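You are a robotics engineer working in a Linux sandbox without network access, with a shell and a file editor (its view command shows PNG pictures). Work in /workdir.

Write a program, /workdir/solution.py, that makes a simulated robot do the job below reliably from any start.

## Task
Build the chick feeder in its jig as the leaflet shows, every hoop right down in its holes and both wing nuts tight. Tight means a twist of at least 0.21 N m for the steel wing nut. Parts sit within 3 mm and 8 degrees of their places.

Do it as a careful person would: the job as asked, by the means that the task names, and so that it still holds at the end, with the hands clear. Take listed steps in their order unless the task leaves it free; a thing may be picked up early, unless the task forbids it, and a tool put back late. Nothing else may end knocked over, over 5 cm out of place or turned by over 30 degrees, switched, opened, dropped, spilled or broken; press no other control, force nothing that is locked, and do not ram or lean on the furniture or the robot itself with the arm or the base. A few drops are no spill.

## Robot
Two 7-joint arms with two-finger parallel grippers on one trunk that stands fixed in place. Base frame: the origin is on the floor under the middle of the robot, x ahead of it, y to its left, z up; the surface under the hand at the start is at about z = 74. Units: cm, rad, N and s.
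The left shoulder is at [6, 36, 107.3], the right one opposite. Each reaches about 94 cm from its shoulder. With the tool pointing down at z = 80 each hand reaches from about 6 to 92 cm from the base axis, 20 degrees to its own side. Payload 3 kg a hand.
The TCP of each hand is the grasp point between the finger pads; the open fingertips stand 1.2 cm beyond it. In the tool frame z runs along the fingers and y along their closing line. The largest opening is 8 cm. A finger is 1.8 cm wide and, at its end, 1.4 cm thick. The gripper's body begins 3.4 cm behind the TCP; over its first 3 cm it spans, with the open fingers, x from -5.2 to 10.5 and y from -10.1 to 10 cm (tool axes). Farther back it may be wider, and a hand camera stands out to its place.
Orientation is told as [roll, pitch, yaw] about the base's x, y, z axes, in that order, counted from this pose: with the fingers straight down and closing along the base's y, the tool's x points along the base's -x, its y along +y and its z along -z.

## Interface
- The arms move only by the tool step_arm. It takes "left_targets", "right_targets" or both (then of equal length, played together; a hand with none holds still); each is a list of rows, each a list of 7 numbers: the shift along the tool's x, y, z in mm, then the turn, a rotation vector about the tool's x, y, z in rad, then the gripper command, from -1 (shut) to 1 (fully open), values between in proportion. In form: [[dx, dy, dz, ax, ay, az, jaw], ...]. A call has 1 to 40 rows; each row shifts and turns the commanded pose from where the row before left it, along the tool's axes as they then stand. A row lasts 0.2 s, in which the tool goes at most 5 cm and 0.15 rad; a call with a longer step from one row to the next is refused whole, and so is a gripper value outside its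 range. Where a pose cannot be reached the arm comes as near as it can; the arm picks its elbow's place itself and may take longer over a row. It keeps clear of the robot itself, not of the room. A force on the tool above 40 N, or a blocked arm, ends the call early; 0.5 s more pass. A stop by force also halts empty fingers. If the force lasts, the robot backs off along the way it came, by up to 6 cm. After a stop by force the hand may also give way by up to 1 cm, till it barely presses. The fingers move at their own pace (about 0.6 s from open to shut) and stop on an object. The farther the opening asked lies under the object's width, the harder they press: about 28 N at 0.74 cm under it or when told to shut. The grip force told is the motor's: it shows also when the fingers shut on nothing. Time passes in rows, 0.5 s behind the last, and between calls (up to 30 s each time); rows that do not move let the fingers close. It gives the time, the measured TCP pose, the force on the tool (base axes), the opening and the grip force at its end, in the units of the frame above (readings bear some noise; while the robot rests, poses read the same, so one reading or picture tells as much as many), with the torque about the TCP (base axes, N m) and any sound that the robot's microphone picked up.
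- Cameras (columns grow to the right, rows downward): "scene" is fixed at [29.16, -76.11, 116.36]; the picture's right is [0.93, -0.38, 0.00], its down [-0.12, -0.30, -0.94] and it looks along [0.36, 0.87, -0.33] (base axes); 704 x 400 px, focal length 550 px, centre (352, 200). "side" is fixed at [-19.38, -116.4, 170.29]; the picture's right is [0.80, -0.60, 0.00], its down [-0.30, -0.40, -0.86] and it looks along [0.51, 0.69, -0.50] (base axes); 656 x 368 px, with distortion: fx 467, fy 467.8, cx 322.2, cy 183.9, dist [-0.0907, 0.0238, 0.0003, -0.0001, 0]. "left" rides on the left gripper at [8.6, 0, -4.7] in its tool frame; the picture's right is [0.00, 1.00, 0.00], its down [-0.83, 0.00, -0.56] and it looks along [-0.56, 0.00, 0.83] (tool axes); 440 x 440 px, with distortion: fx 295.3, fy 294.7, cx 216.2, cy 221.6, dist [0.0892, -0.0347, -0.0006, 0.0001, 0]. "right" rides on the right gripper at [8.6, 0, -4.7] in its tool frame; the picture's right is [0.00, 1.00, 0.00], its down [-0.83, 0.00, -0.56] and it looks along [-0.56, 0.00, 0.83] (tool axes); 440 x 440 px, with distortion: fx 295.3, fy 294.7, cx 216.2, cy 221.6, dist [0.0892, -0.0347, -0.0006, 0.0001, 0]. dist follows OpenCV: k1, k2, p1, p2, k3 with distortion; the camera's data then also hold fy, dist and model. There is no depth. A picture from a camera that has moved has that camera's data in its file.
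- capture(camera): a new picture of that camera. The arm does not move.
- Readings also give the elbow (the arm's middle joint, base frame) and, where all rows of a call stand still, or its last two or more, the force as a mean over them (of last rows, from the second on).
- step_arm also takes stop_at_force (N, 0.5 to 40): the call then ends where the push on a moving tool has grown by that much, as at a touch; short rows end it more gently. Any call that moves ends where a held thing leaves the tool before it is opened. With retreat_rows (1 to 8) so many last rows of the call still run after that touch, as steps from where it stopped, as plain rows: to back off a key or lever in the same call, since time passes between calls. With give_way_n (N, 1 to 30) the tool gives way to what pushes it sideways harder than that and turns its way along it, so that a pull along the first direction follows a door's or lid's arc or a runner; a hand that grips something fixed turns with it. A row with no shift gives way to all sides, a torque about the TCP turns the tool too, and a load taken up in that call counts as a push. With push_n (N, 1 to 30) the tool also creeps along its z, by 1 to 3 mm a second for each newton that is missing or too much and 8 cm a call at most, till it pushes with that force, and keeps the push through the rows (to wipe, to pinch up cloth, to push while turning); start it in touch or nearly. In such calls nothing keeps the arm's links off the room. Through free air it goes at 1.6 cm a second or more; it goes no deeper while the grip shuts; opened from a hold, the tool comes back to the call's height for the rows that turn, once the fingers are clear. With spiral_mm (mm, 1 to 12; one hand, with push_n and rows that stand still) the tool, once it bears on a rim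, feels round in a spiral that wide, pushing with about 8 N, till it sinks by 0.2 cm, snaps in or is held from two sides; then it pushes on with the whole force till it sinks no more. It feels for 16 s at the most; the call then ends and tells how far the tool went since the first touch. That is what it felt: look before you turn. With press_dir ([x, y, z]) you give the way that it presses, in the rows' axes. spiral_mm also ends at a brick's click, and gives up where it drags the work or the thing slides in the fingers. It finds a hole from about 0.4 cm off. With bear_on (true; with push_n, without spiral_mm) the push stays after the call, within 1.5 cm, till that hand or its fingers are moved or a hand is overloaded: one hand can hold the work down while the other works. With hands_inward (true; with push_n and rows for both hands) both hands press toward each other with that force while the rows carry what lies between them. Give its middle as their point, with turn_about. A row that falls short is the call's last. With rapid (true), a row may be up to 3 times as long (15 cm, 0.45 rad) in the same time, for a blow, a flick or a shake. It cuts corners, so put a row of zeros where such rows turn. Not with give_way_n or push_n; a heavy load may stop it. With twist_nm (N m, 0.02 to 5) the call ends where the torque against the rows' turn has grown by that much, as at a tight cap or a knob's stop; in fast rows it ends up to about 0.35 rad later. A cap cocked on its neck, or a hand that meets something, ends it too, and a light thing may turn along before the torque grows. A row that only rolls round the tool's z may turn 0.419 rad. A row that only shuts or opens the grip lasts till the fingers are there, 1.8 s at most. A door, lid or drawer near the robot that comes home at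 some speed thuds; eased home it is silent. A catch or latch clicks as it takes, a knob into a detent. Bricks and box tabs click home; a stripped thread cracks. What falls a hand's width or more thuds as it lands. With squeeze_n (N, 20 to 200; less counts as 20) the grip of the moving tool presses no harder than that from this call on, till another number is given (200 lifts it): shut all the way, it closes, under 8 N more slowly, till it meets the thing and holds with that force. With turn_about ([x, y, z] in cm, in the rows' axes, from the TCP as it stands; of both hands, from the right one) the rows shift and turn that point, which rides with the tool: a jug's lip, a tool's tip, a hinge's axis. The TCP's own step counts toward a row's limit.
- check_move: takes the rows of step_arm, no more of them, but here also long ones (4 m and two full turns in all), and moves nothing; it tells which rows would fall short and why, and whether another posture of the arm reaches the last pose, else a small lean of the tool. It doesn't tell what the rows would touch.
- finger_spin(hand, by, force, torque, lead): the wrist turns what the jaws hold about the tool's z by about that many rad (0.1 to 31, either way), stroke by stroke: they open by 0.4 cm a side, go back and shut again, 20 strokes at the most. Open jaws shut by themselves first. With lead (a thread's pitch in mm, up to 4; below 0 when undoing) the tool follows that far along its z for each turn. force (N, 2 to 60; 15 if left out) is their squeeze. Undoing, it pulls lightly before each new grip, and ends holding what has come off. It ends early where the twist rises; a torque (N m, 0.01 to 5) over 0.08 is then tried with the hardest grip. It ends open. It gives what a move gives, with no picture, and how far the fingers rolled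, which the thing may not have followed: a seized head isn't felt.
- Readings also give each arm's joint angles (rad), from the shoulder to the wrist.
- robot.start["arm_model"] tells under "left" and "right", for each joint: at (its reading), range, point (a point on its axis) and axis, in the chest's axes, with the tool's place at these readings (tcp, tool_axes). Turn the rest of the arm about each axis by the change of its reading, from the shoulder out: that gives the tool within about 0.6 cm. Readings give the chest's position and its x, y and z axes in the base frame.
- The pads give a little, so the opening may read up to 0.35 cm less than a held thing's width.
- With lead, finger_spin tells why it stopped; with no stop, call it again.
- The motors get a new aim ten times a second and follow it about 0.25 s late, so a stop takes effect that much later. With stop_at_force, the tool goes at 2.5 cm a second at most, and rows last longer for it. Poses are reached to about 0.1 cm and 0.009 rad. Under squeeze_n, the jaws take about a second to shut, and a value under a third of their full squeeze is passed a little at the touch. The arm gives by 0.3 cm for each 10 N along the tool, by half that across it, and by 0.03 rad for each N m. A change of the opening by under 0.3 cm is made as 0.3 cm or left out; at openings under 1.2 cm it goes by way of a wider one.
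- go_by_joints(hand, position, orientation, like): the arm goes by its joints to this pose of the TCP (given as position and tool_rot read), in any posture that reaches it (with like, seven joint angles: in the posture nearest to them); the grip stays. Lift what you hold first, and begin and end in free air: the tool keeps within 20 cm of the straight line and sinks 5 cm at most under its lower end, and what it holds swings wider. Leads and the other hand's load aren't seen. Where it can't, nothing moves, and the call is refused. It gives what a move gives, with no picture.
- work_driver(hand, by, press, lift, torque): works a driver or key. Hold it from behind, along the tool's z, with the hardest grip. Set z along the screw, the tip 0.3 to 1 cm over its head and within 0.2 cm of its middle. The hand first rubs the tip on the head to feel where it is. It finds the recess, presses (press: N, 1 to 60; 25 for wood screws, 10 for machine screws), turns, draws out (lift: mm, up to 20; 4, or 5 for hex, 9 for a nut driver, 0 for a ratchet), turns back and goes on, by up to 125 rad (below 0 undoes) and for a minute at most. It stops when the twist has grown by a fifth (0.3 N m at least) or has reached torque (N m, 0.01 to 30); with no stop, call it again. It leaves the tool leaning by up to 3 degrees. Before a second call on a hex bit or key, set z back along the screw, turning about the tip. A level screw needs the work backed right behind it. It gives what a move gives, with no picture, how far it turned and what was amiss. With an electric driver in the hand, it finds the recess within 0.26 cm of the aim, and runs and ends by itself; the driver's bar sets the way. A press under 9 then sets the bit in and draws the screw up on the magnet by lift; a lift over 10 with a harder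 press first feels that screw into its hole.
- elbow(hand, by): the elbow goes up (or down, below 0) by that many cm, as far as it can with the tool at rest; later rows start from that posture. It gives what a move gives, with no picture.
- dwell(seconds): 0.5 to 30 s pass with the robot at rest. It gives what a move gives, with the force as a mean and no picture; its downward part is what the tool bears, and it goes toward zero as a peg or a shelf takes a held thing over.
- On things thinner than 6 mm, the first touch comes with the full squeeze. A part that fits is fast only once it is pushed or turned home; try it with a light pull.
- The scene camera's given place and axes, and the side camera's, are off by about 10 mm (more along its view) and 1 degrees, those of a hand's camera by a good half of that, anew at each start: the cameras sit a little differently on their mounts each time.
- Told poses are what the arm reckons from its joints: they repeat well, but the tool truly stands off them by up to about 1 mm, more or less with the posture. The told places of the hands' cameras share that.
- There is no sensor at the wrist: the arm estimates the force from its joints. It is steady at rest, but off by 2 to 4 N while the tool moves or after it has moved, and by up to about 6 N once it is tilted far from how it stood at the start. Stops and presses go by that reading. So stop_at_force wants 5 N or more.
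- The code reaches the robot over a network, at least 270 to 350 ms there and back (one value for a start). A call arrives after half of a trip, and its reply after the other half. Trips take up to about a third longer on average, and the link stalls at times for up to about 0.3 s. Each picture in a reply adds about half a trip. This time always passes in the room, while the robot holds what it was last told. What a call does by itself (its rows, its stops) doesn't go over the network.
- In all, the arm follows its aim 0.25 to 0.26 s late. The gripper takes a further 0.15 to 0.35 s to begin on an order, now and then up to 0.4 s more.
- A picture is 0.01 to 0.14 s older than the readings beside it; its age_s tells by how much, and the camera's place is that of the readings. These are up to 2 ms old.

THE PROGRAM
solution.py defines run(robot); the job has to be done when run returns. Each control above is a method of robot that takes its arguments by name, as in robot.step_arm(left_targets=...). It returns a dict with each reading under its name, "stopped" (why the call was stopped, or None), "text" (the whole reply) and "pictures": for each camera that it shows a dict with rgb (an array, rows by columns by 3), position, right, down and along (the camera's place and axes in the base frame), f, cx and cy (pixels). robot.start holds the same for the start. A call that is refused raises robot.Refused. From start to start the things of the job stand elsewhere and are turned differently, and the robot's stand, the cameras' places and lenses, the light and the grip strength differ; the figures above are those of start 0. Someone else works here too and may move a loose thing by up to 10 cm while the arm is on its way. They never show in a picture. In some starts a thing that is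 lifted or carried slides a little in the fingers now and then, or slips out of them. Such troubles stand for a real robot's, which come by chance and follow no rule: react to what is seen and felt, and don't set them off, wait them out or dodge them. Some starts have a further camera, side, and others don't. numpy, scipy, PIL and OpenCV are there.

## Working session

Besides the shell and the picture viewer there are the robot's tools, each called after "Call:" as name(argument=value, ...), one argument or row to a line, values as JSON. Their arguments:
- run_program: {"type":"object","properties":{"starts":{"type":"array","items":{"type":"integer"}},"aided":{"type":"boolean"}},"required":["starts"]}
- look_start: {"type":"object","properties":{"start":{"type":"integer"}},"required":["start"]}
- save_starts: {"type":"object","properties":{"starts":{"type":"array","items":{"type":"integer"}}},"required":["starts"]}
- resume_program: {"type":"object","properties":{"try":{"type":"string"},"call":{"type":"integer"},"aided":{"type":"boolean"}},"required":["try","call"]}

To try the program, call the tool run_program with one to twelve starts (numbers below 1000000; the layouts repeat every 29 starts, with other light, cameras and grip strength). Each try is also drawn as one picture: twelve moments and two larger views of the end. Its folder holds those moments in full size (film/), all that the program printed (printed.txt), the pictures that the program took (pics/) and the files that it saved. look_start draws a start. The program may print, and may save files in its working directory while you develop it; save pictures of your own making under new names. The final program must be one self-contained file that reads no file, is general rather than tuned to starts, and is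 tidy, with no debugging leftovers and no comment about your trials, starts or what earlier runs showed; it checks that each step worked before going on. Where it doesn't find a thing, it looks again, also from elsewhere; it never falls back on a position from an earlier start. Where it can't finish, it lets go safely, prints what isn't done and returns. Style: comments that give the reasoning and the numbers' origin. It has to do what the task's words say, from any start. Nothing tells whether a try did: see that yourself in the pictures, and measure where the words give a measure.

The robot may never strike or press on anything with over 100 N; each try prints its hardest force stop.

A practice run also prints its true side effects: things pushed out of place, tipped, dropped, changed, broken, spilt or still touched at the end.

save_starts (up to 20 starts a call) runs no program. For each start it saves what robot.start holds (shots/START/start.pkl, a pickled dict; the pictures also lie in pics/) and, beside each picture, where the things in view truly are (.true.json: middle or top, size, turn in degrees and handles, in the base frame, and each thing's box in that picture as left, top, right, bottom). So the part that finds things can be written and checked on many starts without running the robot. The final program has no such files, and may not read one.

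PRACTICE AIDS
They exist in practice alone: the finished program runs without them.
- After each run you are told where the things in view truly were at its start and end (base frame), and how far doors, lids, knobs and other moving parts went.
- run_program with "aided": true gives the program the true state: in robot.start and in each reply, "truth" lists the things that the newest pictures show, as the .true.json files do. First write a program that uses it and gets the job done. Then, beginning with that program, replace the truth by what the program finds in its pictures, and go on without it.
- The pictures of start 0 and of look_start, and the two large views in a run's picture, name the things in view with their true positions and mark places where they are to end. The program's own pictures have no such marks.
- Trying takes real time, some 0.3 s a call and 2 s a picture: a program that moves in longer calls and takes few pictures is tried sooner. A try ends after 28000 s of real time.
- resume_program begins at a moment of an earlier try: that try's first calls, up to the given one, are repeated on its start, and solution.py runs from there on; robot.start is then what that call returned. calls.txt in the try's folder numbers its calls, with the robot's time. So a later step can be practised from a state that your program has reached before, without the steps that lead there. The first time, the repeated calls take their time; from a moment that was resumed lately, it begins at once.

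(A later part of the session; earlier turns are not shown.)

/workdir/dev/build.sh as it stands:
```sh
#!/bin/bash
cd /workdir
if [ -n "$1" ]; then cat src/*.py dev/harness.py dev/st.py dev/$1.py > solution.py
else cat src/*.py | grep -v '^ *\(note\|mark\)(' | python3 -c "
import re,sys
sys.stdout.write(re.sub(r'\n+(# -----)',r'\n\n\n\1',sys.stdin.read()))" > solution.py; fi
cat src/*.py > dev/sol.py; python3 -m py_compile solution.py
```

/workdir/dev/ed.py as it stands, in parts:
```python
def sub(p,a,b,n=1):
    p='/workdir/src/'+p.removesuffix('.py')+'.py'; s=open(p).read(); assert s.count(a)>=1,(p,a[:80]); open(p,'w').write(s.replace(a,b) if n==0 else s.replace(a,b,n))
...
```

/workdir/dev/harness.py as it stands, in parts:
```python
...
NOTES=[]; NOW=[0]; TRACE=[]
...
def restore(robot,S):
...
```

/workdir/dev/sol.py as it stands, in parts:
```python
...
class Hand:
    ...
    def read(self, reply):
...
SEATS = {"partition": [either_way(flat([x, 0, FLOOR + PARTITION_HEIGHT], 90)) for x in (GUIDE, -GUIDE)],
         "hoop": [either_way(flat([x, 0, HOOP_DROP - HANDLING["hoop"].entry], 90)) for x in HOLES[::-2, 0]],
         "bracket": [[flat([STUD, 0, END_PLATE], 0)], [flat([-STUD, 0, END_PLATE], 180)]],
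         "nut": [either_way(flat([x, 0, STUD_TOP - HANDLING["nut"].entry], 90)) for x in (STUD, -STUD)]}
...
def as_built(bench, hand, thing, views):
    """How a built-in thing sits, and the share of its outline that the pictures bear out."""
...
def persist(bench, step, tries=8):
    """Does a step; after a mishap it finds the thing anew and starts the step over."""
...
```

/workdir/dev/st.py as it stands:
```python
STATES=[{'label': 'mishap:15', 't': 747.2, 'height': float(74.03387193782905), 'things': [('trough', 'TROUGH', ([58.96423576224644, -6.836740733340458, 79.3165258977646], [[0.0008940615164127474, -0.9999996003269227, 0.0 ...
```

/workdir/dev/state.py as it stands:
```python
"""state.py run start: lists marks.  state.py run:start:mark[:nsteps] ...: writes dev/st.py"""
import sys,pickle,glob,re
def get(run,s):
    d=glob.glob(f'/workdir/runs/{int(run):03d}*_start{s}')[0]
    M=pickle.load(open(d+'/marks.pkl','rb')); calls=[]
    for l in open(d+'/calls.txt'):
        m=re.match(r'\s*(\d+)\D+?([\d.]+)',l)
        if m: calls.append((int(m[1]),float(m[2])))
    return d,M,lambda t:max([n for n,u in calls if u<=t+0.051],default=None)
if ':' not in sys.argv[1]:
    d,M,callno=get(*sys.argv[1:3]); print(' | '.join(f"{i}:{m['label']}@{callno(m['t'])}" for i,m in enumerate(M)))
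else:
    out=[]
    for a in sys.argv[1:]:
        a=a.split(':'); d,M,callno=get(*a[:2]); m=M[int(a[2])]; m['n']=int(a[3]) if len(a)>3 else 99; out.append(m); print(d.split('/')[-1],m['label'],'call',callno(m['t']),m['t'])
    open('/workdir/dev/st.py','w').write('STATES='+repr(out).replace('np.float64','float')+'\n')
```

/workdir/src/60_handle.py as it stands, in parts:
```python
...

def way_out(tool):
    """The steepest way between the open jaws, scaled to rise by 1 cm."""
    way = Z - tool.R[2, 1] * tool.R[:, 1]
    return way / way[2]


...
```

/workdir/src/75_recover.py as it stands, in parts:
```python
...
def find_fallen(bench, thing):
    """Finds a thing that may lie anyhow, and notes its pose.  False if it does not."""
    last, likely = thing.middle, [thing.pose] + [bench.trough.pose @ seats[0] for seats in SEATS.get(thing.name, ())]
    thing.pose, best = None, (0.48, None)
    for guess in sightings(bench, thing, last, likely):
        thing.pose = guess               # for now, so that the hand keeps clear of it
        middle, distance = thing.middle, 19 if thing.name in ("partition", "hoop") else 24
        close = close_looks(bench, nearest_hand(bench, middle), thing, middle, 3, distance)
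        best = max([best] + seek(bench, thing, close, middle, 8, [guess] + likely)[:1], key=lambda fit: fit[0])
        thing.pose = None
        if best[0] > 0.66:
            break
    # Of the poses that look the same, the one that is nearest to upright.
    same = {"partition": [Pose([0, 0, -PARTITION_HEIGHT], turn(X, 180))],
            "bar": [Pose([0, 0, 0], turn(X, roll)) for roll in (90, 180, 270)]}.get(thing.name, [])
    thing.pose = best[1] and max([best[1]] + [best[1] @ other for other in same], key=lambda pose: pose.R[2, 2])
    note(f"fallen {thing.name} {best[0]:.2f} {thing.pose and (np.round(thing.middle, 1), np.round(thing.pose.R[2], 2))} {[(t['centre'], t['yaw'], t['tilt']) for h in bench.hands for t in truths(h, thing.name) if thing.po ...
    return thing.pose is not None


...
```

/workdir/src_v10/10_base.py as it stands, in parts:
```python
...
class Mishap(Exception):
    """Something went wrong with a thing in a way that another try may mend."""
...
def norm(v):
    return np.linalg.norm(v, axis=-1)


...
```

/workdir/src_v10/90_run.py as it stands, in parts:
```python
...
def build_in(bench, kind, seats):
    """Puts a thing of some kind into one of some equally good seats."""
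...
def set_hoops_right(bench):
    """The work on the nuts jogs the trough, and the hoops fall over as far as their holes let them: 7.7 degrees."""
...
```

```bash
cd /workdir && cp -r src src_v11 && cat src/90_run.py; sed -n 400,565p src/60_handle.py
```

```text
# ------------------------------------------------------------------- the job

def prepare(bench):
    """Calibrates both cameras and finds every part."""
    trough = None
    for hand in bench.hands:
        hand.move(Pose(at_height(hand.aim.p, max(hand.aim.p[2], BENCH + 26)), hand.aim.R))
    for hand in (bench.right, bench.left):
        other = bench.other(hand)
        other.follow(other.swing(bench.parking(other)))
        calibrate(hand, trough or find_trough(hand))
        trough = hand.trough
    bench.height = (bench.left.trough.p[2] + bench.right.trough.p[2]) / 2 - RIM
    bench.trough = bench.add("trough", TROUGH, trough)
    bench.trough.seat = Pose([0, 0, 0])
    survey(bench, ["leaflet", "rack", "block", "bar", "bracket", "bracket", "nut", "nut"])


def build_in(bench, kind, seats):
    """Puts a thing of some kind into one of some equally good seats."""
    # Hoops go from left to right on the bench as on the trough, so each arm works on its own side.
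    things, handling = loose(bench, kind)[:1 if kind == "hoop" else None], HANDLING[kind]
    choice = plan_seating(bench, things, seats)
    if choice is None and (kind == "bar" and draw_out(bench, things[0]) or make_room(bench, things[0])
                           or kind == "bracket" and hand_over(bench, things[0], seats[0])):
        choice = plan_seating(bench, things, seats)
    if choice is None:
        raise Mishap(things[0], "is out of the hands' reach")
    hand, thing, hold, seat = choice
    pick(bench, hand, thing, hold, handling)
    insert(bench, hand, seat, handling)
    above = hand.aim

    def look():
        if norm(hand.aim.p - above.p) > 1:
            bench.travel(hand, above)
        return look_at_work(bench, hand, watch_from(bench, hand, thing, seat) if handling.watched else None)

    if not make_sure(bench, hand, thing, look):
        thing.seat = None
        raise Mishap(thing, "is not in its place")


def crooked_hoops(bench):
    """Pairs of a hoop that has fallen over in its holes and how far its top stands from its place, along the trough."""
    leans = []
    for hand in bench.hands:
        views = close_looks(bench, hand, bench.trough, hand.trough([5.6 * hand.sign, 0, 2]), 2, 19)
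        for view in views:
            follow_trough(bench, hand, view, bench.blockers([bench.trough]))
        for hoop in bench.things:
            if hoop.name == "hoop" and hoop.seat is not None and hoop.seat.p[0] * hand.sign > 0:
                pose, _ = as_built(bench, hand, hoop, views)
                leans.append((hoop, hand.trough.inv()(pose.p)[0] - hoop.seat.p[0]))
    return [(hoop, lean) for hoop, lean in leans if abs(lean) > 0.45]


def tip_hoop(bench, hoop, lean):
    """Lays the fingertips on a leaning hoop and draws it just past upright, where the holes' other wall holds it.

    Shutting the jaws on it would jog the trough and fell the others.
    """
    # Its top stands 6.5 mm off when it has fallen over, and at most 1 mm on the far side once it is upright.
    start = 0.65 * np.sign(lean)
    touch = hoop.seat.p + [start - 0.3 * np.sign(hoop.seat.p[0]), 0, 0.15 + FINGERTIP]
    cloud = bench.cloud([hoop])
    higher = cloud[cloud[:, 2] > hoop.top + 0.5]
    hand, tool = min(((hand, hand.trough @ Pose(touch, down(yaw))) for hand in bench.hands for yaw in (0, 180)),
                     key=lambda way: effort(bench, *way, 0, higher) + norm(way[0].aim.p - way[1].p) / 20)
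    hand.jaw = 0.0
    drag(bench, hand, tool, hand.trough.R[:, 0] * (-0.22 * np.sign(lean) - start), 0.16)


def set_hoops_right(bench):
    """The work on the nuts jogs the trough, and the hoops fall over as far as their holes let them: 7.7 degrees."""
    for _ in range(6):
        crooked = crooked_hoops(bench)
        if not crooked:
            return
        for hoop, lean in crooked:
            tip_hoop(bench, hoop, lean)


def lay_bar(bench):
    """Lays the bar in the forks as they now stand.  It bars the way to the hoops, so they are seen to first."""
    one, other = (t.seat([UPRIGHT, 0, SLOT_BOTTOM + PIN_RADIUS]) for t in bench.things if t.name == "bracket")
    seats = either_way(flat((one + other) / 2, bearing(one - other)))
    for again in (False, True, True):
        if again:                        # laying it has jogged a hoop over, so it goes back onto the bench
            bar = next(t for t in bench.things if t.name == "bar")
            bar.seat = None
            find_again(bench, bar)
        set_hoops_right(bench)
        persist(bench, lambda: build_in(bench, "bar", seats))
        if not crooked_hoops(bench):
            return
    print("some hoops still lean as far as their holes let them")


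def stand_clear(bench):
    """Puts down whatever a hand still holds, and takes both hands away from the work."""
    for hand in bench.hands:
        try:
            if hand.held:
                put_aside(bench, hand)
            bench.park(hand)
        except (Trouble, Mishap, bench.robot.Refused) as trouble:
            print(f"the {hand.side} hand stays where it is: {trouble}")


def run(robot):
    bench = Bench(robot)
    steps = [("finding the parts", prepare, ()), ("standing the wing nuts up", stand_nuts_up, ())]
    for kind in ("partition", "hoop", "bracket"):
        steps += [(f"{kind} {i + 1}", build_in, (kind, seats)) for i, seats in enumerate(SEATS[kind])]
    steps += [(f"{hand.side} wing nut", screw_on, (hand, seats)) for hand, seats in zip(bench.hands, SEATS["nut"])]
    steps += [("spinner bar", lay_bar, ())]
    try:
        while steps:
            _, step, arguments = steps[0]
            persist(bench, lambda: step(bench, *arguments))
            del steps[0]
        print("the chick feeder is built")
    except Exception as trouble:         # whatever it is, the hands still have to let go safely
        note(__import__("traceback").format_exc())
        print(f"{trouble}.  Not done: {', '.join(name for name, _, _ in steps)}")
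    stand_clear(bench)
    """Pictures from a hand over the trough and from the one that watches it, if any, in the first one's reckoning."""
    views = [hand.look()]
    around = bench.blockers([bench.trough])
    if hand.held:
        around += hand.held.part.solids(hand.pose @ hand.hold)
    if watcher:
        views.append(watcher.look(hand))
        follow_trough(bench, watcher, views[1], around)
    follow_trough(bench, hand, views[0], around)
    if watcher:
        # Both see the same trough, which takes out the difference between the two arms' reckoning.
        views[1].cam = hand.trough @ watcher.trough.inv() @ views[1].cam
    return views


def measure_hold(bench, hand, views, level_view):
    """Finds from pictures how the held thing now sits in the jaws: it may have slid down, or swung about the pads."""
    part, blockers = hand.held.part, bench.blockers()
    boxes = lambda pose: part.solids(pose) + blockers
    before = hand.pose @ hand.hold
    usual = np.array([support([view], part.outline.placed(before), boxes(before))[1] for view in views])
    spread = np.array([1e-3, 0.02, 0.2, 0.5, 1e-2, 1e-2] if level_view else [0.2, 0.02, 0.2, 0.5, 3, 0.3])

    def slid(hold, x, y, drop, roll, pitch, yaw):
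        R = Rotation.from_rotvec([roll, pitch, yaw], degrees=True).as_matrix()
        return hand.pose @ Pose(PAD + [x, y, 0] - R @ PAD, R) @ hold.shifted(-drop * hand.pose.R[2])

    def shown(pose, reach=1):
        # A pose gains nothing by hiding most of the thing from view.
        seen = np.array([support([view], part.outline.placed(pose), boxes(pose), reach) for view in views])
        return np.mean(seen[:, 0] * np.minimum(seen[:, 1] / (0.85 * usual + 1), 1))

    def fit(guess, reaches):
        hold = hand.pose.inv() @ guess
        pose, _ = fit_outline(views, part.outline, lambda v: slid(hold, *v), spread, reaches, boxes)
        # Of two that fit alike, the one that has moved less is the likelier.
        return shown(pose) - 0.05 * np.tanh(norm(pose(part.cloud) - before(part.cloud)).mean()), pose

    fits = [fit(before, (6, 4, 2, 1.5))]
    for widest in [0] if level_view else (9, 36):
        guesses = [slid(hand.hold, 0, 0, drop, 0, swing, 0)
                   for drop in np.arange(-0.6, 2.5, 0.3) for swing in range(-widest, widest + 1, 3)]
        guesses += [slid(hand.hold, x, 0, 0, 0, 0, 0) for x in (-0.9, -0.6, -0.3, 0.3, 0.6, 0.9) if part is HOOP]
        fits += [fit(guess, (4, 3, 2, 1.5)) for guess in sorted(guesses, key=lambda pose: -shown(pose, 3))[:3 + widest // 15]]
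        share, pose = max(fits, key=lambda found: found[0])
        if share > 0.8:
            break
    note(f"hold {hand.held.name} {share:.2f} {np.round((before.inv() @ pose).p, 2)} {np.round(Rotation.from_matrix(before.R.T @ pose.R).as_rotvec(degrees=True), 1)}")
    if share > 0.4:
        hand.hold = hand.pose.inv() @ pose


def feel_in(bench, hand, seat, handling, watcher):
    """Brings the held thing over its seat and lowers it; where it meets the rim, it tries again a little aside."""
    tool = lambda rise, aside=0: hand.trough @ seat.shifted(rise * Z + aside) @ hand.hold.inv()
    measure = lambda: measure_hold(bench, hand, look_at_work(bench, hand, watcher), handling.level_view)
    hover, lead = handling.entry + 0.4, seat.R @ handling.lead
    measure()
    # If it has shifted in the jaws, the hand makes up for that while it is still high.
    if bench.room(hand, [tool(0), tool(hover)], hand.opening + 0.5, bench.cloud()) < -0.6 or hand.slack(tool(0)) < 0:
        return False
    hand.follow(hand.line(tool(hover, lead), 1.0) + hand.line(tool(hover + 0.5, lead * [1, 1, 0]), 1.0, tool(hover, lead)))
    for aside in handling.search @ turn(Z, tool(0).yaw - hand.trough.yaw).T:
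        if hand.wound_up:
            break
        for _ in range(3):
            before = tool(hover)
            measure()
            hand.settle(tool(hover, aside))
            if norm(tool(hover).p - before.p) < 0.4:
                break
        hand.press(tool(handling.entry - 0.45, aside), 6)
        left = hand.pose.p[2] - tool(0).p[2]
        note(f"probe {aside} {bool(hand.reply['stopped'])} {handling.entry - left:.2f} F {hand.force}")
        if left < handling.entry - 0.2:
            hand.press(tool(-0.25), 8, 0.15)
            left = hand.pose.p[2] - tool(0).p[2]
            note(f"home {bool(hand.reply['stopped'])} {left:.2f} F {hand.force}")
            if left < 0.4 and hand.held.part is BAR:
                measure()                # caught at its far end, it swings about the pads with hardly any force
                left = max((hand.pose @ hand.hold)(12 * k * X)[2] for k in (-1, 1)) - hand.trough(seat.p)[2]
                note(f"    ends {left:.2f}")
            if left < 0.4:
                return True
        hand.move(hand.aim.shifted((tool(hover + 0.3).p[2] - hand.aim.p[2]) * Z), 0.4)
    return False


def leave_in(hand, seat, handling):
    """Lets go of the held thing in its seat."""
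    thing = hand.held
    if thing.name == "hoop":
        # In the middle of its holes a hoop falls over by 7.5 degrees; tipped against their wall, 1 mm off, it stands.
        hand.move(hand.aim.shifted(0.4 * Z), 0.3)
        hand.move(hand.trough @ seat.turned(Y, 1.5, seat(-HOOP_DROP * Z)).shifted(0.08 * X) @ hand.hold.inv(), 0.25)
    let_go(hand, min(handling.opening, 1.1) if thing.name == "hoop" else handling.opening)
    thing.holder, thing.seat, thing.pose = None, seat, hand.trough @ seat


def insert(bench, hand, seat, handling):
    """Puts the held thing into its seat on the trough, lets go and leaves upward."""
    thing = hand.held
    for _ in range(3):
        bench.travel(hand, hand.trough @ seat.shifted((handling.entry + 0.4) * Z + seat.R @ handling.lead) @ hand.hold.inv())
        watcher = watch_from(bench, hand, thing, seat) if handling.watched else None
        if feel_in(bench, hand, seat, handling, watcher):
            return leave_in(hand, seat, handling)
        if hand.twisted:
            bench.park(hand)
    put_aside(bench, hand)
    raise Mishap(thing, "would not go into its place")


def as_built(bench, hand, thing, views):
    """How a built-in thing sits, and the share of its outline that the pictures bear out."""
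    seat, part, blockers = hand.trough @ thing.seat, thing.part, bench.blockers([thing])
    boxes = lambda pose: part.solids(pose) + blockers
    # A hoop may lean in its holes, a bracket turn about its stud, and the bar spin as it likes.
    guesses = {"hoop": [leaning(seat.shifted(0.7 * Z), angle).shifted(-0.7 * Z) for angle in range(-8, 9, 2)],
               "bracket": [seat @ flat([0, 0, 0], angle) for angle in range(-8, 9, 2)],
               "bar": [seat @ Pose([0, 0, 0], turn(X, angle)) for angle in range(-45, 45, 5)]}.get(thing.name, [seat])
    guess = max(guesses, key=lambda pose: support(views, part.outline.placed(pose), boxes(pose), 2)[0])
    pose, share = fit_outline(views, part.outline, lambda v: guess.nudged(np.r_[v[:3], np.radians(v[3:])]),
                              np.array([0.1, 0.1, 0.15, 1.5, 1.5, 1.5]), (6, 4, 2, 1.5), boxes)
    note(f"inspect {thing.name} {share:.2f} {np.round(seat.inv()(pose.p), 2)} {np.round(Rotation.from_matrix(seat.R.T @ pose.R).as_rotvec(degrees=True), 1)} {[(t['centre'], t['yaw'], t['tilt']) for t in truths(hand, thing.name) if norm(t['centre'] - pose(part.cloud.min(0) / 2 + part.cloud.max(0) / 2)) < 1.4]}")
    return pose, share


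def straighten(bench, thing, pose):
    """Takes hold of a built-in thing as it stands and sets it square in its seat."""
    handling, seat = HANDLING[thing.name], thing.seat
    thing.pose, thing.seat = pose, None
    note(f"straighten {thing.name}")
    choice = plan_seating(bench, [thing], [seat])
    try:
        if choice:
            hand, _, hold, _ = choice
            take(bench, hand, thing, hold, handling)
            look_at_work(bench, hand, None)
            hand.follow(hand.line(hand.trough @ seat.shifted(0.03 * Z) @ hand.hold.inv(), 0.15, twist=2.0), stop_at_force=15)
            leave_in(hand, seat, handling)
    except Mishap as mishap:
        print(mishap)                    # the next look tells what has become of it
    thing.pose, thing.seat = bench.trough.pose @ seat, seat


def make_sure(bench, hand, thing, look):
    """Checks a built-in thing in the pictures that look() takes, and sets it right if need be.  False if it is not there."""
    # A hoop's lean is seen to at the end, so it is judged at its tips.
    # Bare steel shows 0.65 of its outline and more, the red bar 0.94.
    point, shift, angle, enough = {"hoop": (-HOOP_DROP * Z, 0.3, 10, 0.55), "bracket": (0 * Z, 0.3, 2.5, 0.55),
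                                   "partition": (-2.4 * Z, 0.3, 6, 0.55), "bar": (0 * Z, 0.4, 180, 0.8)}[thing.name]
    for _ in range(3):
        pose, share = as_built(bench, hand, thing, look())
        if share < enough + 0.1:         # perhaps only a poor point of view
            pose, share = as_built(bench, hand, thing, close_looks(bench, hand, thing, thing.middle, 3, 19))
        seat = hand.trough @ thing.seat
        if share < enough:
            return False
        if norm(pose(point) - seat(point)) < shift and angle_between(pose.R, seat.R) < angle:
            break
        straighten(bench, thing, pose)
    return True
```

```bash
cd /workdir && python3 - <<'EOF'
import glob,re,numpy as np
v=[]
for d in sorted(glob.glob('runs/04[0-9]_start*')+glob.glob('runs/05[0-2]_start*')):
    try: N=open(d+'/notes.txt').read().splitlines()
    except Exception: continue
    seen=False
    for l in N:
        if 'plan nut' in l and any('inspect bracket' in x for x in N[:N.index(l)]): seen=True
        m=re.search(r'inspect hoop ([\d.]+)',l)
        if m and seen: v.append((float(m[1]),d[5:],l[:120]))
v.sort(); print(len(v),np.percentile([x[0] for x in v],[0,1,5,50]))
for x in v[:14]: print(x)
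EOF
```

```text
1120 [0.68 0.73 0.76 0.83]
(0.68, '044_start196', '1795 #216 inspect hoop 0.68 [ 0.    0.43 -0.08] [-6.5 -0.3 -0.7] [([59.1, -21.8, 80.9], -90.0, 1)]')
(0.68, '044_start203', '1958 #226 inspect hoop 0.68 [ 0.01  0.18 -0.04] [-1.6  0.3 -0. ] [([64.0, 5.0, 80.9], -90.0, 1)]')
(0.71, '042_start175', '1952 #220 inspect hoop 0.71 [ 0.03  0.09 -0.15] [ 0.4 -0.7 -0.2] [([59.0, -2.2, 80.9], -90.0, 0)]')
(0.71, '042_start177', '1928 #228 inspect hoop 0.71 [0.02 0.13 0.  ] [-0.  -0.1  0.2] [([64.0, 0.0, 80.9], -90.0, 0)]')
(0.71, '044_start201', '1999 #231 inspect hoop 0.71 [-0.04  0.19 -0.1 ] [-1.5  0.6  0.5] [([64.1, -18.5, 80.9], -90.0, 1)]')
(0.72, '041_start168', '1792 #206 inspect hoop 0.72 [-0.05 -0.21 -0.08] [2.1 0.4 0.1] [([59.1, -21.7, 80.9], -90.0, 2)]')
(0.72, '044_start203', '1958 #226 inspect hoop 0.72 [ 0.02  0.19 -0.01] [-1.1 -0.6 -0.1] [([64.0, 2.2, 80.9], -90.0, 1)]')
(0.72, '044_start205', '2134 #235 inspect hoop 0.72 [-0.07 -0.21 -0.06] [ 2.4  0.5 -0. ] [([59.2, -11.6, 80.9], -90.0, 2)]')
(0.73, '041_start169', '2291 #288 inspect hoop 0.73 [-0.05 -0.13  0.03] [ 1.2  0.5 -0.1] [([59.2, -16.7, 80.9], -90.0, 1)]')
(0.73, '042_start173', '2203 #286 inspect hoop 0.73 [-0.    0.09  0.08] [-0.   0.   0.1] [([69.1, 2.1, 80.9], -90.0, 1)]')
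(0.73, '042_start173', '2203 #286 inspect hoop 0.73 [-0.05  0.19  0.04] [-1.9  0.1 -0.1] [([69.2, -0.8, 80.9], -90.0, 2)]')
(0.73, '042_start175', '1988 #224 inspect hoop 0.73 [ 0.03  0.09 -0.12] [ 0.6 -0.4 -0.1] [([59.0, -2.2, 80.9], -90.0, 0)]')
(0.73, '044_start203', '1720 #203 inspect hoop 0.73 [ 0.03 -0.66 -0.06] [ 6.6 -0.3 -0. ] [([64.0, 5.4, 80.9], -90.0, 8)]')
(0.73, '044_start205', '2083 #229 inspect hoop 0.73 [-0.07 -0.36  0.13] [ 2.8  0.5 -0.4] [([59.2, -0.4, 80.9], -90.0, 1)]')
```

```bash
cd /workdir/dev && cat > /tmp/edit3.py <<'EOF'
from ed import *
sub('90_run.py','''                pose, _ = as_built(bench, hand, hoop, views)
''','''                pose, share = as_built(bench, hand, hoop, views)
                if share < 0.5:          # in its place it shows two thirds of its outline and more
                    hoop.seat = None
                    raise Mishap(hoop, "has been knocked out of its holes")
''')
sub('90_run.py','''as far as their holes let them: 7.7 degrees."""
''','''as far as their holes let them: 7.7 degrees."""
    for seats in SEATS["hoop"]:
        if all(t.seat is None or norm(t.seat.p - seats[0].p) > 1 for t in bench.things):
            build_in(bench, "hoop", seats)
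''')
EOF
PYTHONPATH=. python3 /tmp/edit3.py; cd ..; python3 dev/state.py 052 220 | tr '|' '\n' | tail -4 | tr '\n' ' '; tail -3 runs/052_start220/calls.txt; grep -n "class Mishap" -A8 src/10_base.py; cat > dev/e30.py <<'EOF'

def main(robot):
    S=min(STATES,key=lambda S:abs(S['t']-robot.start['time_s']))
    B=restore(robot,S)
    try: persist(B,lambda:set_hoops_right(B),3)
    except Trouble as e: print(e)
    print('\n'.join([n[:170] for n in NOTES if any(k in n for k in('inspect','set down','fallen','STUCK','MISHAP','plan'))][:30]))
EOF
```

```text
 23:mishap:15@626   24:step@674   25:step@696   26:step@719 720 1549.8 s capture
721 1553.1 s step_arm
722 1555.8 s step_arm
34:class Mishap(Exception):
35-    """Something went wrong with a thing in a way that another try may mend."""
36-
37-    def __init__(self, thing, what):
38-        super().__init__(f"the {thing.name} {what}")
39-        self.thing = thing
40-
41-
42-# ------------------------------------------------------------------ geometry
```

```bash
cd /workdir && python3 dev/state.py 052:220:26 && dev/build.sh e30
```

```text
052_start220 step call 719 1549.5
```

Call:
resume_program(
  try="runs/052_start220",
  call=719,
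  aided=true,
)

```text
start 220: the program ran to its end; ended at 1742 s after 90 calls; force stops 0; side effects: none; picture: runs/058_start220/film.png
truly, at the start (base frame, cm): trough partition middle [55.4, 24.5, 77.2], turned -88.0 degrees; trough partition middle [55.6, 20.5, 77.2], turned -88.0 degrees; wire hoop middle [74.5, 20.1, 77.5], turned -97.0 degrees; wire hoop middle [74.1, 16.8, 77.5], turned -97.0 degrees; wire hoop middle [73.7, 13.6, 77.5], turned -97.0 degrees; wire hoop middle [73.3, 10.4, 77.5], turned -97.0 degrees; wire hoop middle [72.9, 7.3, 77.5], turned -97.0 degrees; wire hoop middle [72.5, 4.2, 77.5], turned -97.0 degrees; wire hoop middle [72.1, 0.9, 77.5], turned -97.0 degrees; wire hoop middle [71.7, -2.2, 77.5], turned -97.0 degrees; fork bracket middle [57.2, -35.2, 80.2], turned -85.0 degrees; fork bracket middle [63.8, -44.9, 80.2], turned -156.0 degrees; red spinner bar middle [42.4, -21.1, 74.8], turned 71.0 degrees; steel wing nut middle [75.3, -14.9, 74.7], turned -77.0 degrees; steel wing nut middle [69.7, -32.5, 74.7], turned 132.0 degrees; feeder trough middle [59.0, -7.0, 77.3], turned -90.0 degrees
truly, at the end (base frame, cm): trough partition middle [59.0, -1.4, 78.1], turned -90.0 degrees; trough partition middle [59.0, -12.6, 78.1], turned -90.0 degrees; wire hoop middle [37.4, 18.2, 74.2], turned -24.0 degrees; wire hoop middle [58.9, -0.3, 80.9], turned -90.0 degrees; wire hoop middle [59.0, -2.6, 80.9], turned -90.0 degrees; wire hoop middle [59.0, -5.3, 80.9], turned -90.0 degrees; wire hoop middle [59.0, -8.2, 80.9], turned -90.0 degrees; wire hoop middle [59.0, -11.0, 80.9], turned -90.0 degrees; wire hoop middle [59.1, -13.7, 80.9], turned -90.0 degrees; wire hoop middle [59.0, -16.6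, 80.9], turned -90.0 degrees; fork bracket middle [59.0, -22.3, 81.7], turned -90.0 degrees; fork bracket middle [59.0, 8.3, 81.7], turned 90.0 degrees; red spinner bar middle [42.4, -21.1, 74.8], turned 71.0 degrees; steel wing nut middle [40.0, -6.2, 75.0], turned -12.0 degrees; steel wing nut middle [44.5, 0.5, 75.0], turned 48.0 degrees; feeder trough middle [59.0, -7.0, 77.3], turned -90.0 degrees
the hoop has been knocked out of its holes: looking again
the hoop is out of the hands' reach: looking again
the hoop is out of the hands' reach: looking again
a step went wrong 3 times
1557 #1 inspect hoop 0.87 [ 0.03 -0.63  0.11] [ 6.7  0.1 -0.1] [([59.0, -5.3, 80.9], -90.0, 5)]
1557 #1 inspect hoop 0.89 [-0.02 -0.35  0.02] [4.2 0.  0. ] [([59.0, -2.6, 80.9], -90.0, 3)]
1557 #1 inspect hoop 0.92 [0.04 0.56 0.01] [-6.9 -0.3 -0. ] [([58.9, -0.3, 80.9], -90.0, 8)]
1557 #1 inspect hoop 0.28 [-0.04 -0.32  0.04] [2.9 0.3 0.2] []
1557 #1 MISHAP the hoop has been knocked out of its holes
1616 #14 fallen hoop 0.60 (array([ 59.1, -13.6,  81.4]), array([0.01, 0.11, 0.99])) [([59.0, -11.0, 80.9], -90.0, 2)]
1616 #14 plan hoop None
1616 #14 MISHAP the hoop is out of the hands' reach
1686 #30 fallen hoop 0.57 (array([ 59.1, -13.6,  81.4]), array([0.  , 0.14, 0.99])) [([59.0, -11.0, 80.9], -90.0, 2)]
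1686 #30 plan hoop None
1686 #30 MISHAP the hoop is out of the hands' reach
1741 #43 fallen hoop 0.60 (array([ 59.2, -13.6,  81.5]), array([-0.03,  0.11,  0.99])) [([59.0, -11.0, 80.9], -90.0, 2)]
```

```bash
cd /workdir/dev && cat > /tmp/edit4.py <<'EOF'
from ed import *
sub('90_run.py','''    for seats in SEATS["hoop"]:
        if all(t.seat is None or norm(t.seat.p - seats[0].p) > 1 for t in bench.things):
            build_in(bench, "hoop", seats)
''','''    for seats in empty_seats(bench, "hoop"):
        build_in(bench, "hoop", seats)
''')
sub('75_recover.py','''[bench.trough.pose @ seats[0] for seats in SEATS.get(thing.name, ())]''','''[bench.trough.pose @ seats[0] for seats in empty_seats(bench, thing.name)]''')
sub('60_handle.py','''def way_out(tool):''','''def empty_seats(bench, kind):
    taken = [t.seat.p for t in bench.things if t.name == kind and t.seat is not None]
    return [seats for seats in SEATS.get(kind, ()) if all(norm(place - seats[0].p) > 1 for place in taken)]


def way_out(tool):''')
EOF
PYTHONPATH=. python3 /tmp/edit4.py; cd ..; grep -n "empty_seats" src/*.py; dev/build.sh e30; sed -n '/^def sightings/,/^def loose/p' src/75_recover.py | cut -c1-150
```

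```text
src/60_handle.py:79:def empty_seats(bench, kind):
src/75_recover.py:124:    last, likely = thing.middle, [thing.pose] + [bench.trough.pose @ seats[0] for seats in empty_seats(bench, thing.name)]
src/90_run.py:80:    for seats in empty_seats(bench, "hoop"):
def sightings(bench, thing, last, likely):
    """Poses in which a fallen thing may show from afar: the best few near its last place, then clear ones farther off."""
    # A bracket may bounce some 30 cm.  Up to 14 cm off the pictures' middle its merit is over 0.65, a wrong one's under 0.6.
    grid = [np.array([x, y, 0]) for x in (40, 60, 78) for y in range(-44, 45, 22)] if thing.name == "bracket" else []
    farther = sorted((place for place in grid if 10 < norm((place - last)[:2]) < 45), key=lambda place: norm(place - last))
    for near in [last] + farther:
        views, area = look_around(bench, near, 25)
        fits = seek(bench, thing, views, near, 28, likely)
        guesses = [pose for merit, pose in fits if near is last or merit > 0.6]
        if near is last and thing.name in LOOKS:
            guesses.insert(0, recognise(bench, views, thing.name, area))
        middles = []
        for guess in filter(None, guesses):
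            if len(middles) < 4 and all(norm(guess(thing.part.centre) - other) > 4 for other in middles):
                middles.append(guess(thing.part.centre))
                yield guess


def find_fallen(bench, thing):
    """Finds a thing that may lie anyhow, and notes its pose.  False if it does not."""
    last, likely = thing.middle, [thing.pose] + [bench.trough.pose @ seats[0] for seats in empty_seats(bench, thing.name)]
    thing.pose, best = None, (0.48, None)
    for guess in sightings(bench, thing, last, likely):
        thing.pose = guess               # for now, so that the hand keeps clear of it
        middle, distance = thing.middle, 19 if thing.name in ("partition", "hoop") else 24
        close = close_looks(bench, nearest_hand(bench, middle), thing, middle, 3, distance)
        best = max([best] + seek(bench, thing, close, middle, 8, [guess] + likely)[:1], key=lambda fit: fit[0])
        thing.pose = None
        if best[0] > 0.66:
            break
    # Of the poses that look the same, the one that is nearest to upright.
    same = {"partition": [Pose([0, 0, -PARTITION_HEIGHT], turn(X, 180))],
            "bar": [Pose([0, 0, 0], turn(X, roll)) for roll in (90, 180, 270)]}.get(thing.name, [])
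    thing.pose = best[1] and max([best[1]] + [best[1] @ other for other in same], key=lambda pose: pose.R[2, 2])
    note(f"fallen {thing.name} {best[0]:.2f} {thing.pose and (np.round(thing.middle, 1), np.round(thing.pose.R[2], 2))} {[(t['centre'], t['yaw'], t['t
    return thing.pose is not None


def find_again(bench, thing):
    """Forgets where a thing was and looks for it, near there and else everywhere; if it has fallen over, sets it up."""
    if thing.holder or thing.name in STOCK:
        holder, count = thing.holder or thing, sum(t.name == thing.name for t in bench.things)
        bench.things = [t for t in bench.things if holder not in (t, t.holder)]
        views, area = look_around(bench, holder.pose.p, 14)
        if not identify(bench, views, holder.name, area) and survey(bench, [holder.name]):
            raise Trouble(f"the {holder.name} is not to be found")
        if sum(t.name == thing.name for t in bench.things) >= count:
            return
        thing = bench.add(thing.name, thing.part, thing.pose)
    if thing.name == "nut":
        bench.things.remove(thing)
        found = find_nut(bench, thing.middle)
    else:
        been = []
        for _ in range(7):
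            found = find_fallen(bench, thing)
            if not found or thing.name not in FALLEN or not regrips_needed(bench, thing):
                break
            been.append(thing.pose)
            try:
                regrip(bench, thing, been)
            except Mishap as mishap:
                print(f"{mishap}: looking again")
        if not found:
            bench.things.remove(thing)
            found = thing.name in LOOKS and not survey(bench, [thing.name])
    if not found:
        raise Trouble(f"the {thing.name} is not to be found")


def loose(bench, kind, but=()):
```

Call:
resume_program(
  try="runs/052_start220",
  call=719,
  aided=true,
)

```text
start 220: the program ran to its end; ended at 1583 s after 19 calls; force stops 0; side effects: none; picture: runs/059_start220/film.png
truly, at the start (base frame, cm): trough partition middle [55.4, 24.5, 77.2], turned -88.0 degrees; trough partition middle [55.6, 20.5, 77.2], turned -88.0 degrees; wire hoop middle [74.5, 20.1, 77.5], turned -97.0 degrees; wire hoop middle [74.1, 16.8, 77.5], turned -97.0 degrees; wire hoop middle [73.7, 13.6, 77.5], turned -97.0 degrees; wire hoop middle [73.3, 10.4, 77.5], turned -97.0 degrees; wire hoop middle [72.9, 7.3, 77.5], turned -97.0 degrees; wire hoop middle [72.5, 4.2, 77.5], turned -97.0 degrees; wire hoop middle [72.1, 0.9, 77.5], turned -97.0 degrees; wire hoop middle [71.7, -2.2, 77.5], turned -97.0 degrees; fork bracket middle [57.2, -35.2, 80.2], turned -85.0 degrees; fork bracket middle [63.8, -44.9, 80.2], turned -156.0 degrees; red spinner bar middle [42.4, -21.1, 74.8], turned 71.0 degrees; steel wing nut middle [75.3, -14.9, 74.7], turned -77.0 degrees; steel wing nut middle [69.7, -32.5, 74.7], turned 132.0 degrees; feeder trough middle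 [59.0, -7.0, 77.3], turned -90.0 degrees
truly, at the end (base frame, cm): trough partition middle [59.0, -1.4, 78.1], turned -90.0 degrees; trough partition middle [59.0, -12.6, 78.1], turned -90.0 degrees; wire hoop middle [37.4, 18.2, 74.2], turned -24.0 degrees; wire hoop middle [58.9, -0.3, 80.9], turned -90.0 degrees; wire hoop middle [59.0, -2.6, 80.9], turned -90.0 degrees; wire hoop middle [59.0, -5.3, 80.9], turned -90.0 degrees; wire hoop middle [59.0, -8.2, 80.9], turned -90.0 degrees; wire hoop middle [59.0, -11.0, 80.9], turned -90.0 degrees; wire hoop middle [59.1, -13.7, 80.9], turned -90.0 degrees; wire hoop middle [59.0, -16.6, 80.9], turned -90.0 degrees; fork bracket middle [59.0, -22.3, 81.7], turned -90.0 degrees; fork bracket middle [59.0, 8.3, 81.7], turned 90.0 degrees; red spinner bar middle [42.4, -21.1, 74.8], turned 71.0 degrees; steel wing nut middle [40.0, -6.2, 75.0], turned -12.0 degrees; steel wing nut middle [44.5, 0.5, 75.0], turned 48.0 degrees; feeder trough middle [59.0, -7.0, 77.3], turned -90.0 degrees
the hoop has been knocked out of its holes: looking again
the hoop is not to be found
1557 #1 inspect hoop 0.86 [ 0.03 -0.66  0.12] [ 6.7  0.1 -0.1] [([59.0, -5.3, 80.9], -90.0, 5)]
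1557 #1 inspect hoop 0.89 [-0.01 -0.36  0.02] [ 4.2  0.  -0.1] [([59.0, -2.6, 80.9], -90.0, 3)]
1557 #1 inspect hoop 0.93 [0.03 0.54 0.01] [-6.9 -0.5 -0.1] [([58.9, -0.3, 80.9], -90.0, 8)]
1557 #1 inspect hoop 0.28 [-0.02 -0.34  0.05] [ 2.9 -0.1 -0.2] []
1557 #1 MISHAP the hoop has been knocked out of its holes
1582 #8 fallen hoop 0.48 None []
```

```bash
cd /workdir && echo "STATES=[]" > dev/st.py && dev/build.sh && python3 dev/lint.py; wc solution.py; awk 'length>130' solution.py | cut -c1-150; rm -rf src_v11 && cp -r src src_v11 && cp solution.py dev/final_v2.py; rm -f /tmp/bseeks.pkl
```

```text
2537 lines; over 130: []
  2536  17856 135029 solution.py
```

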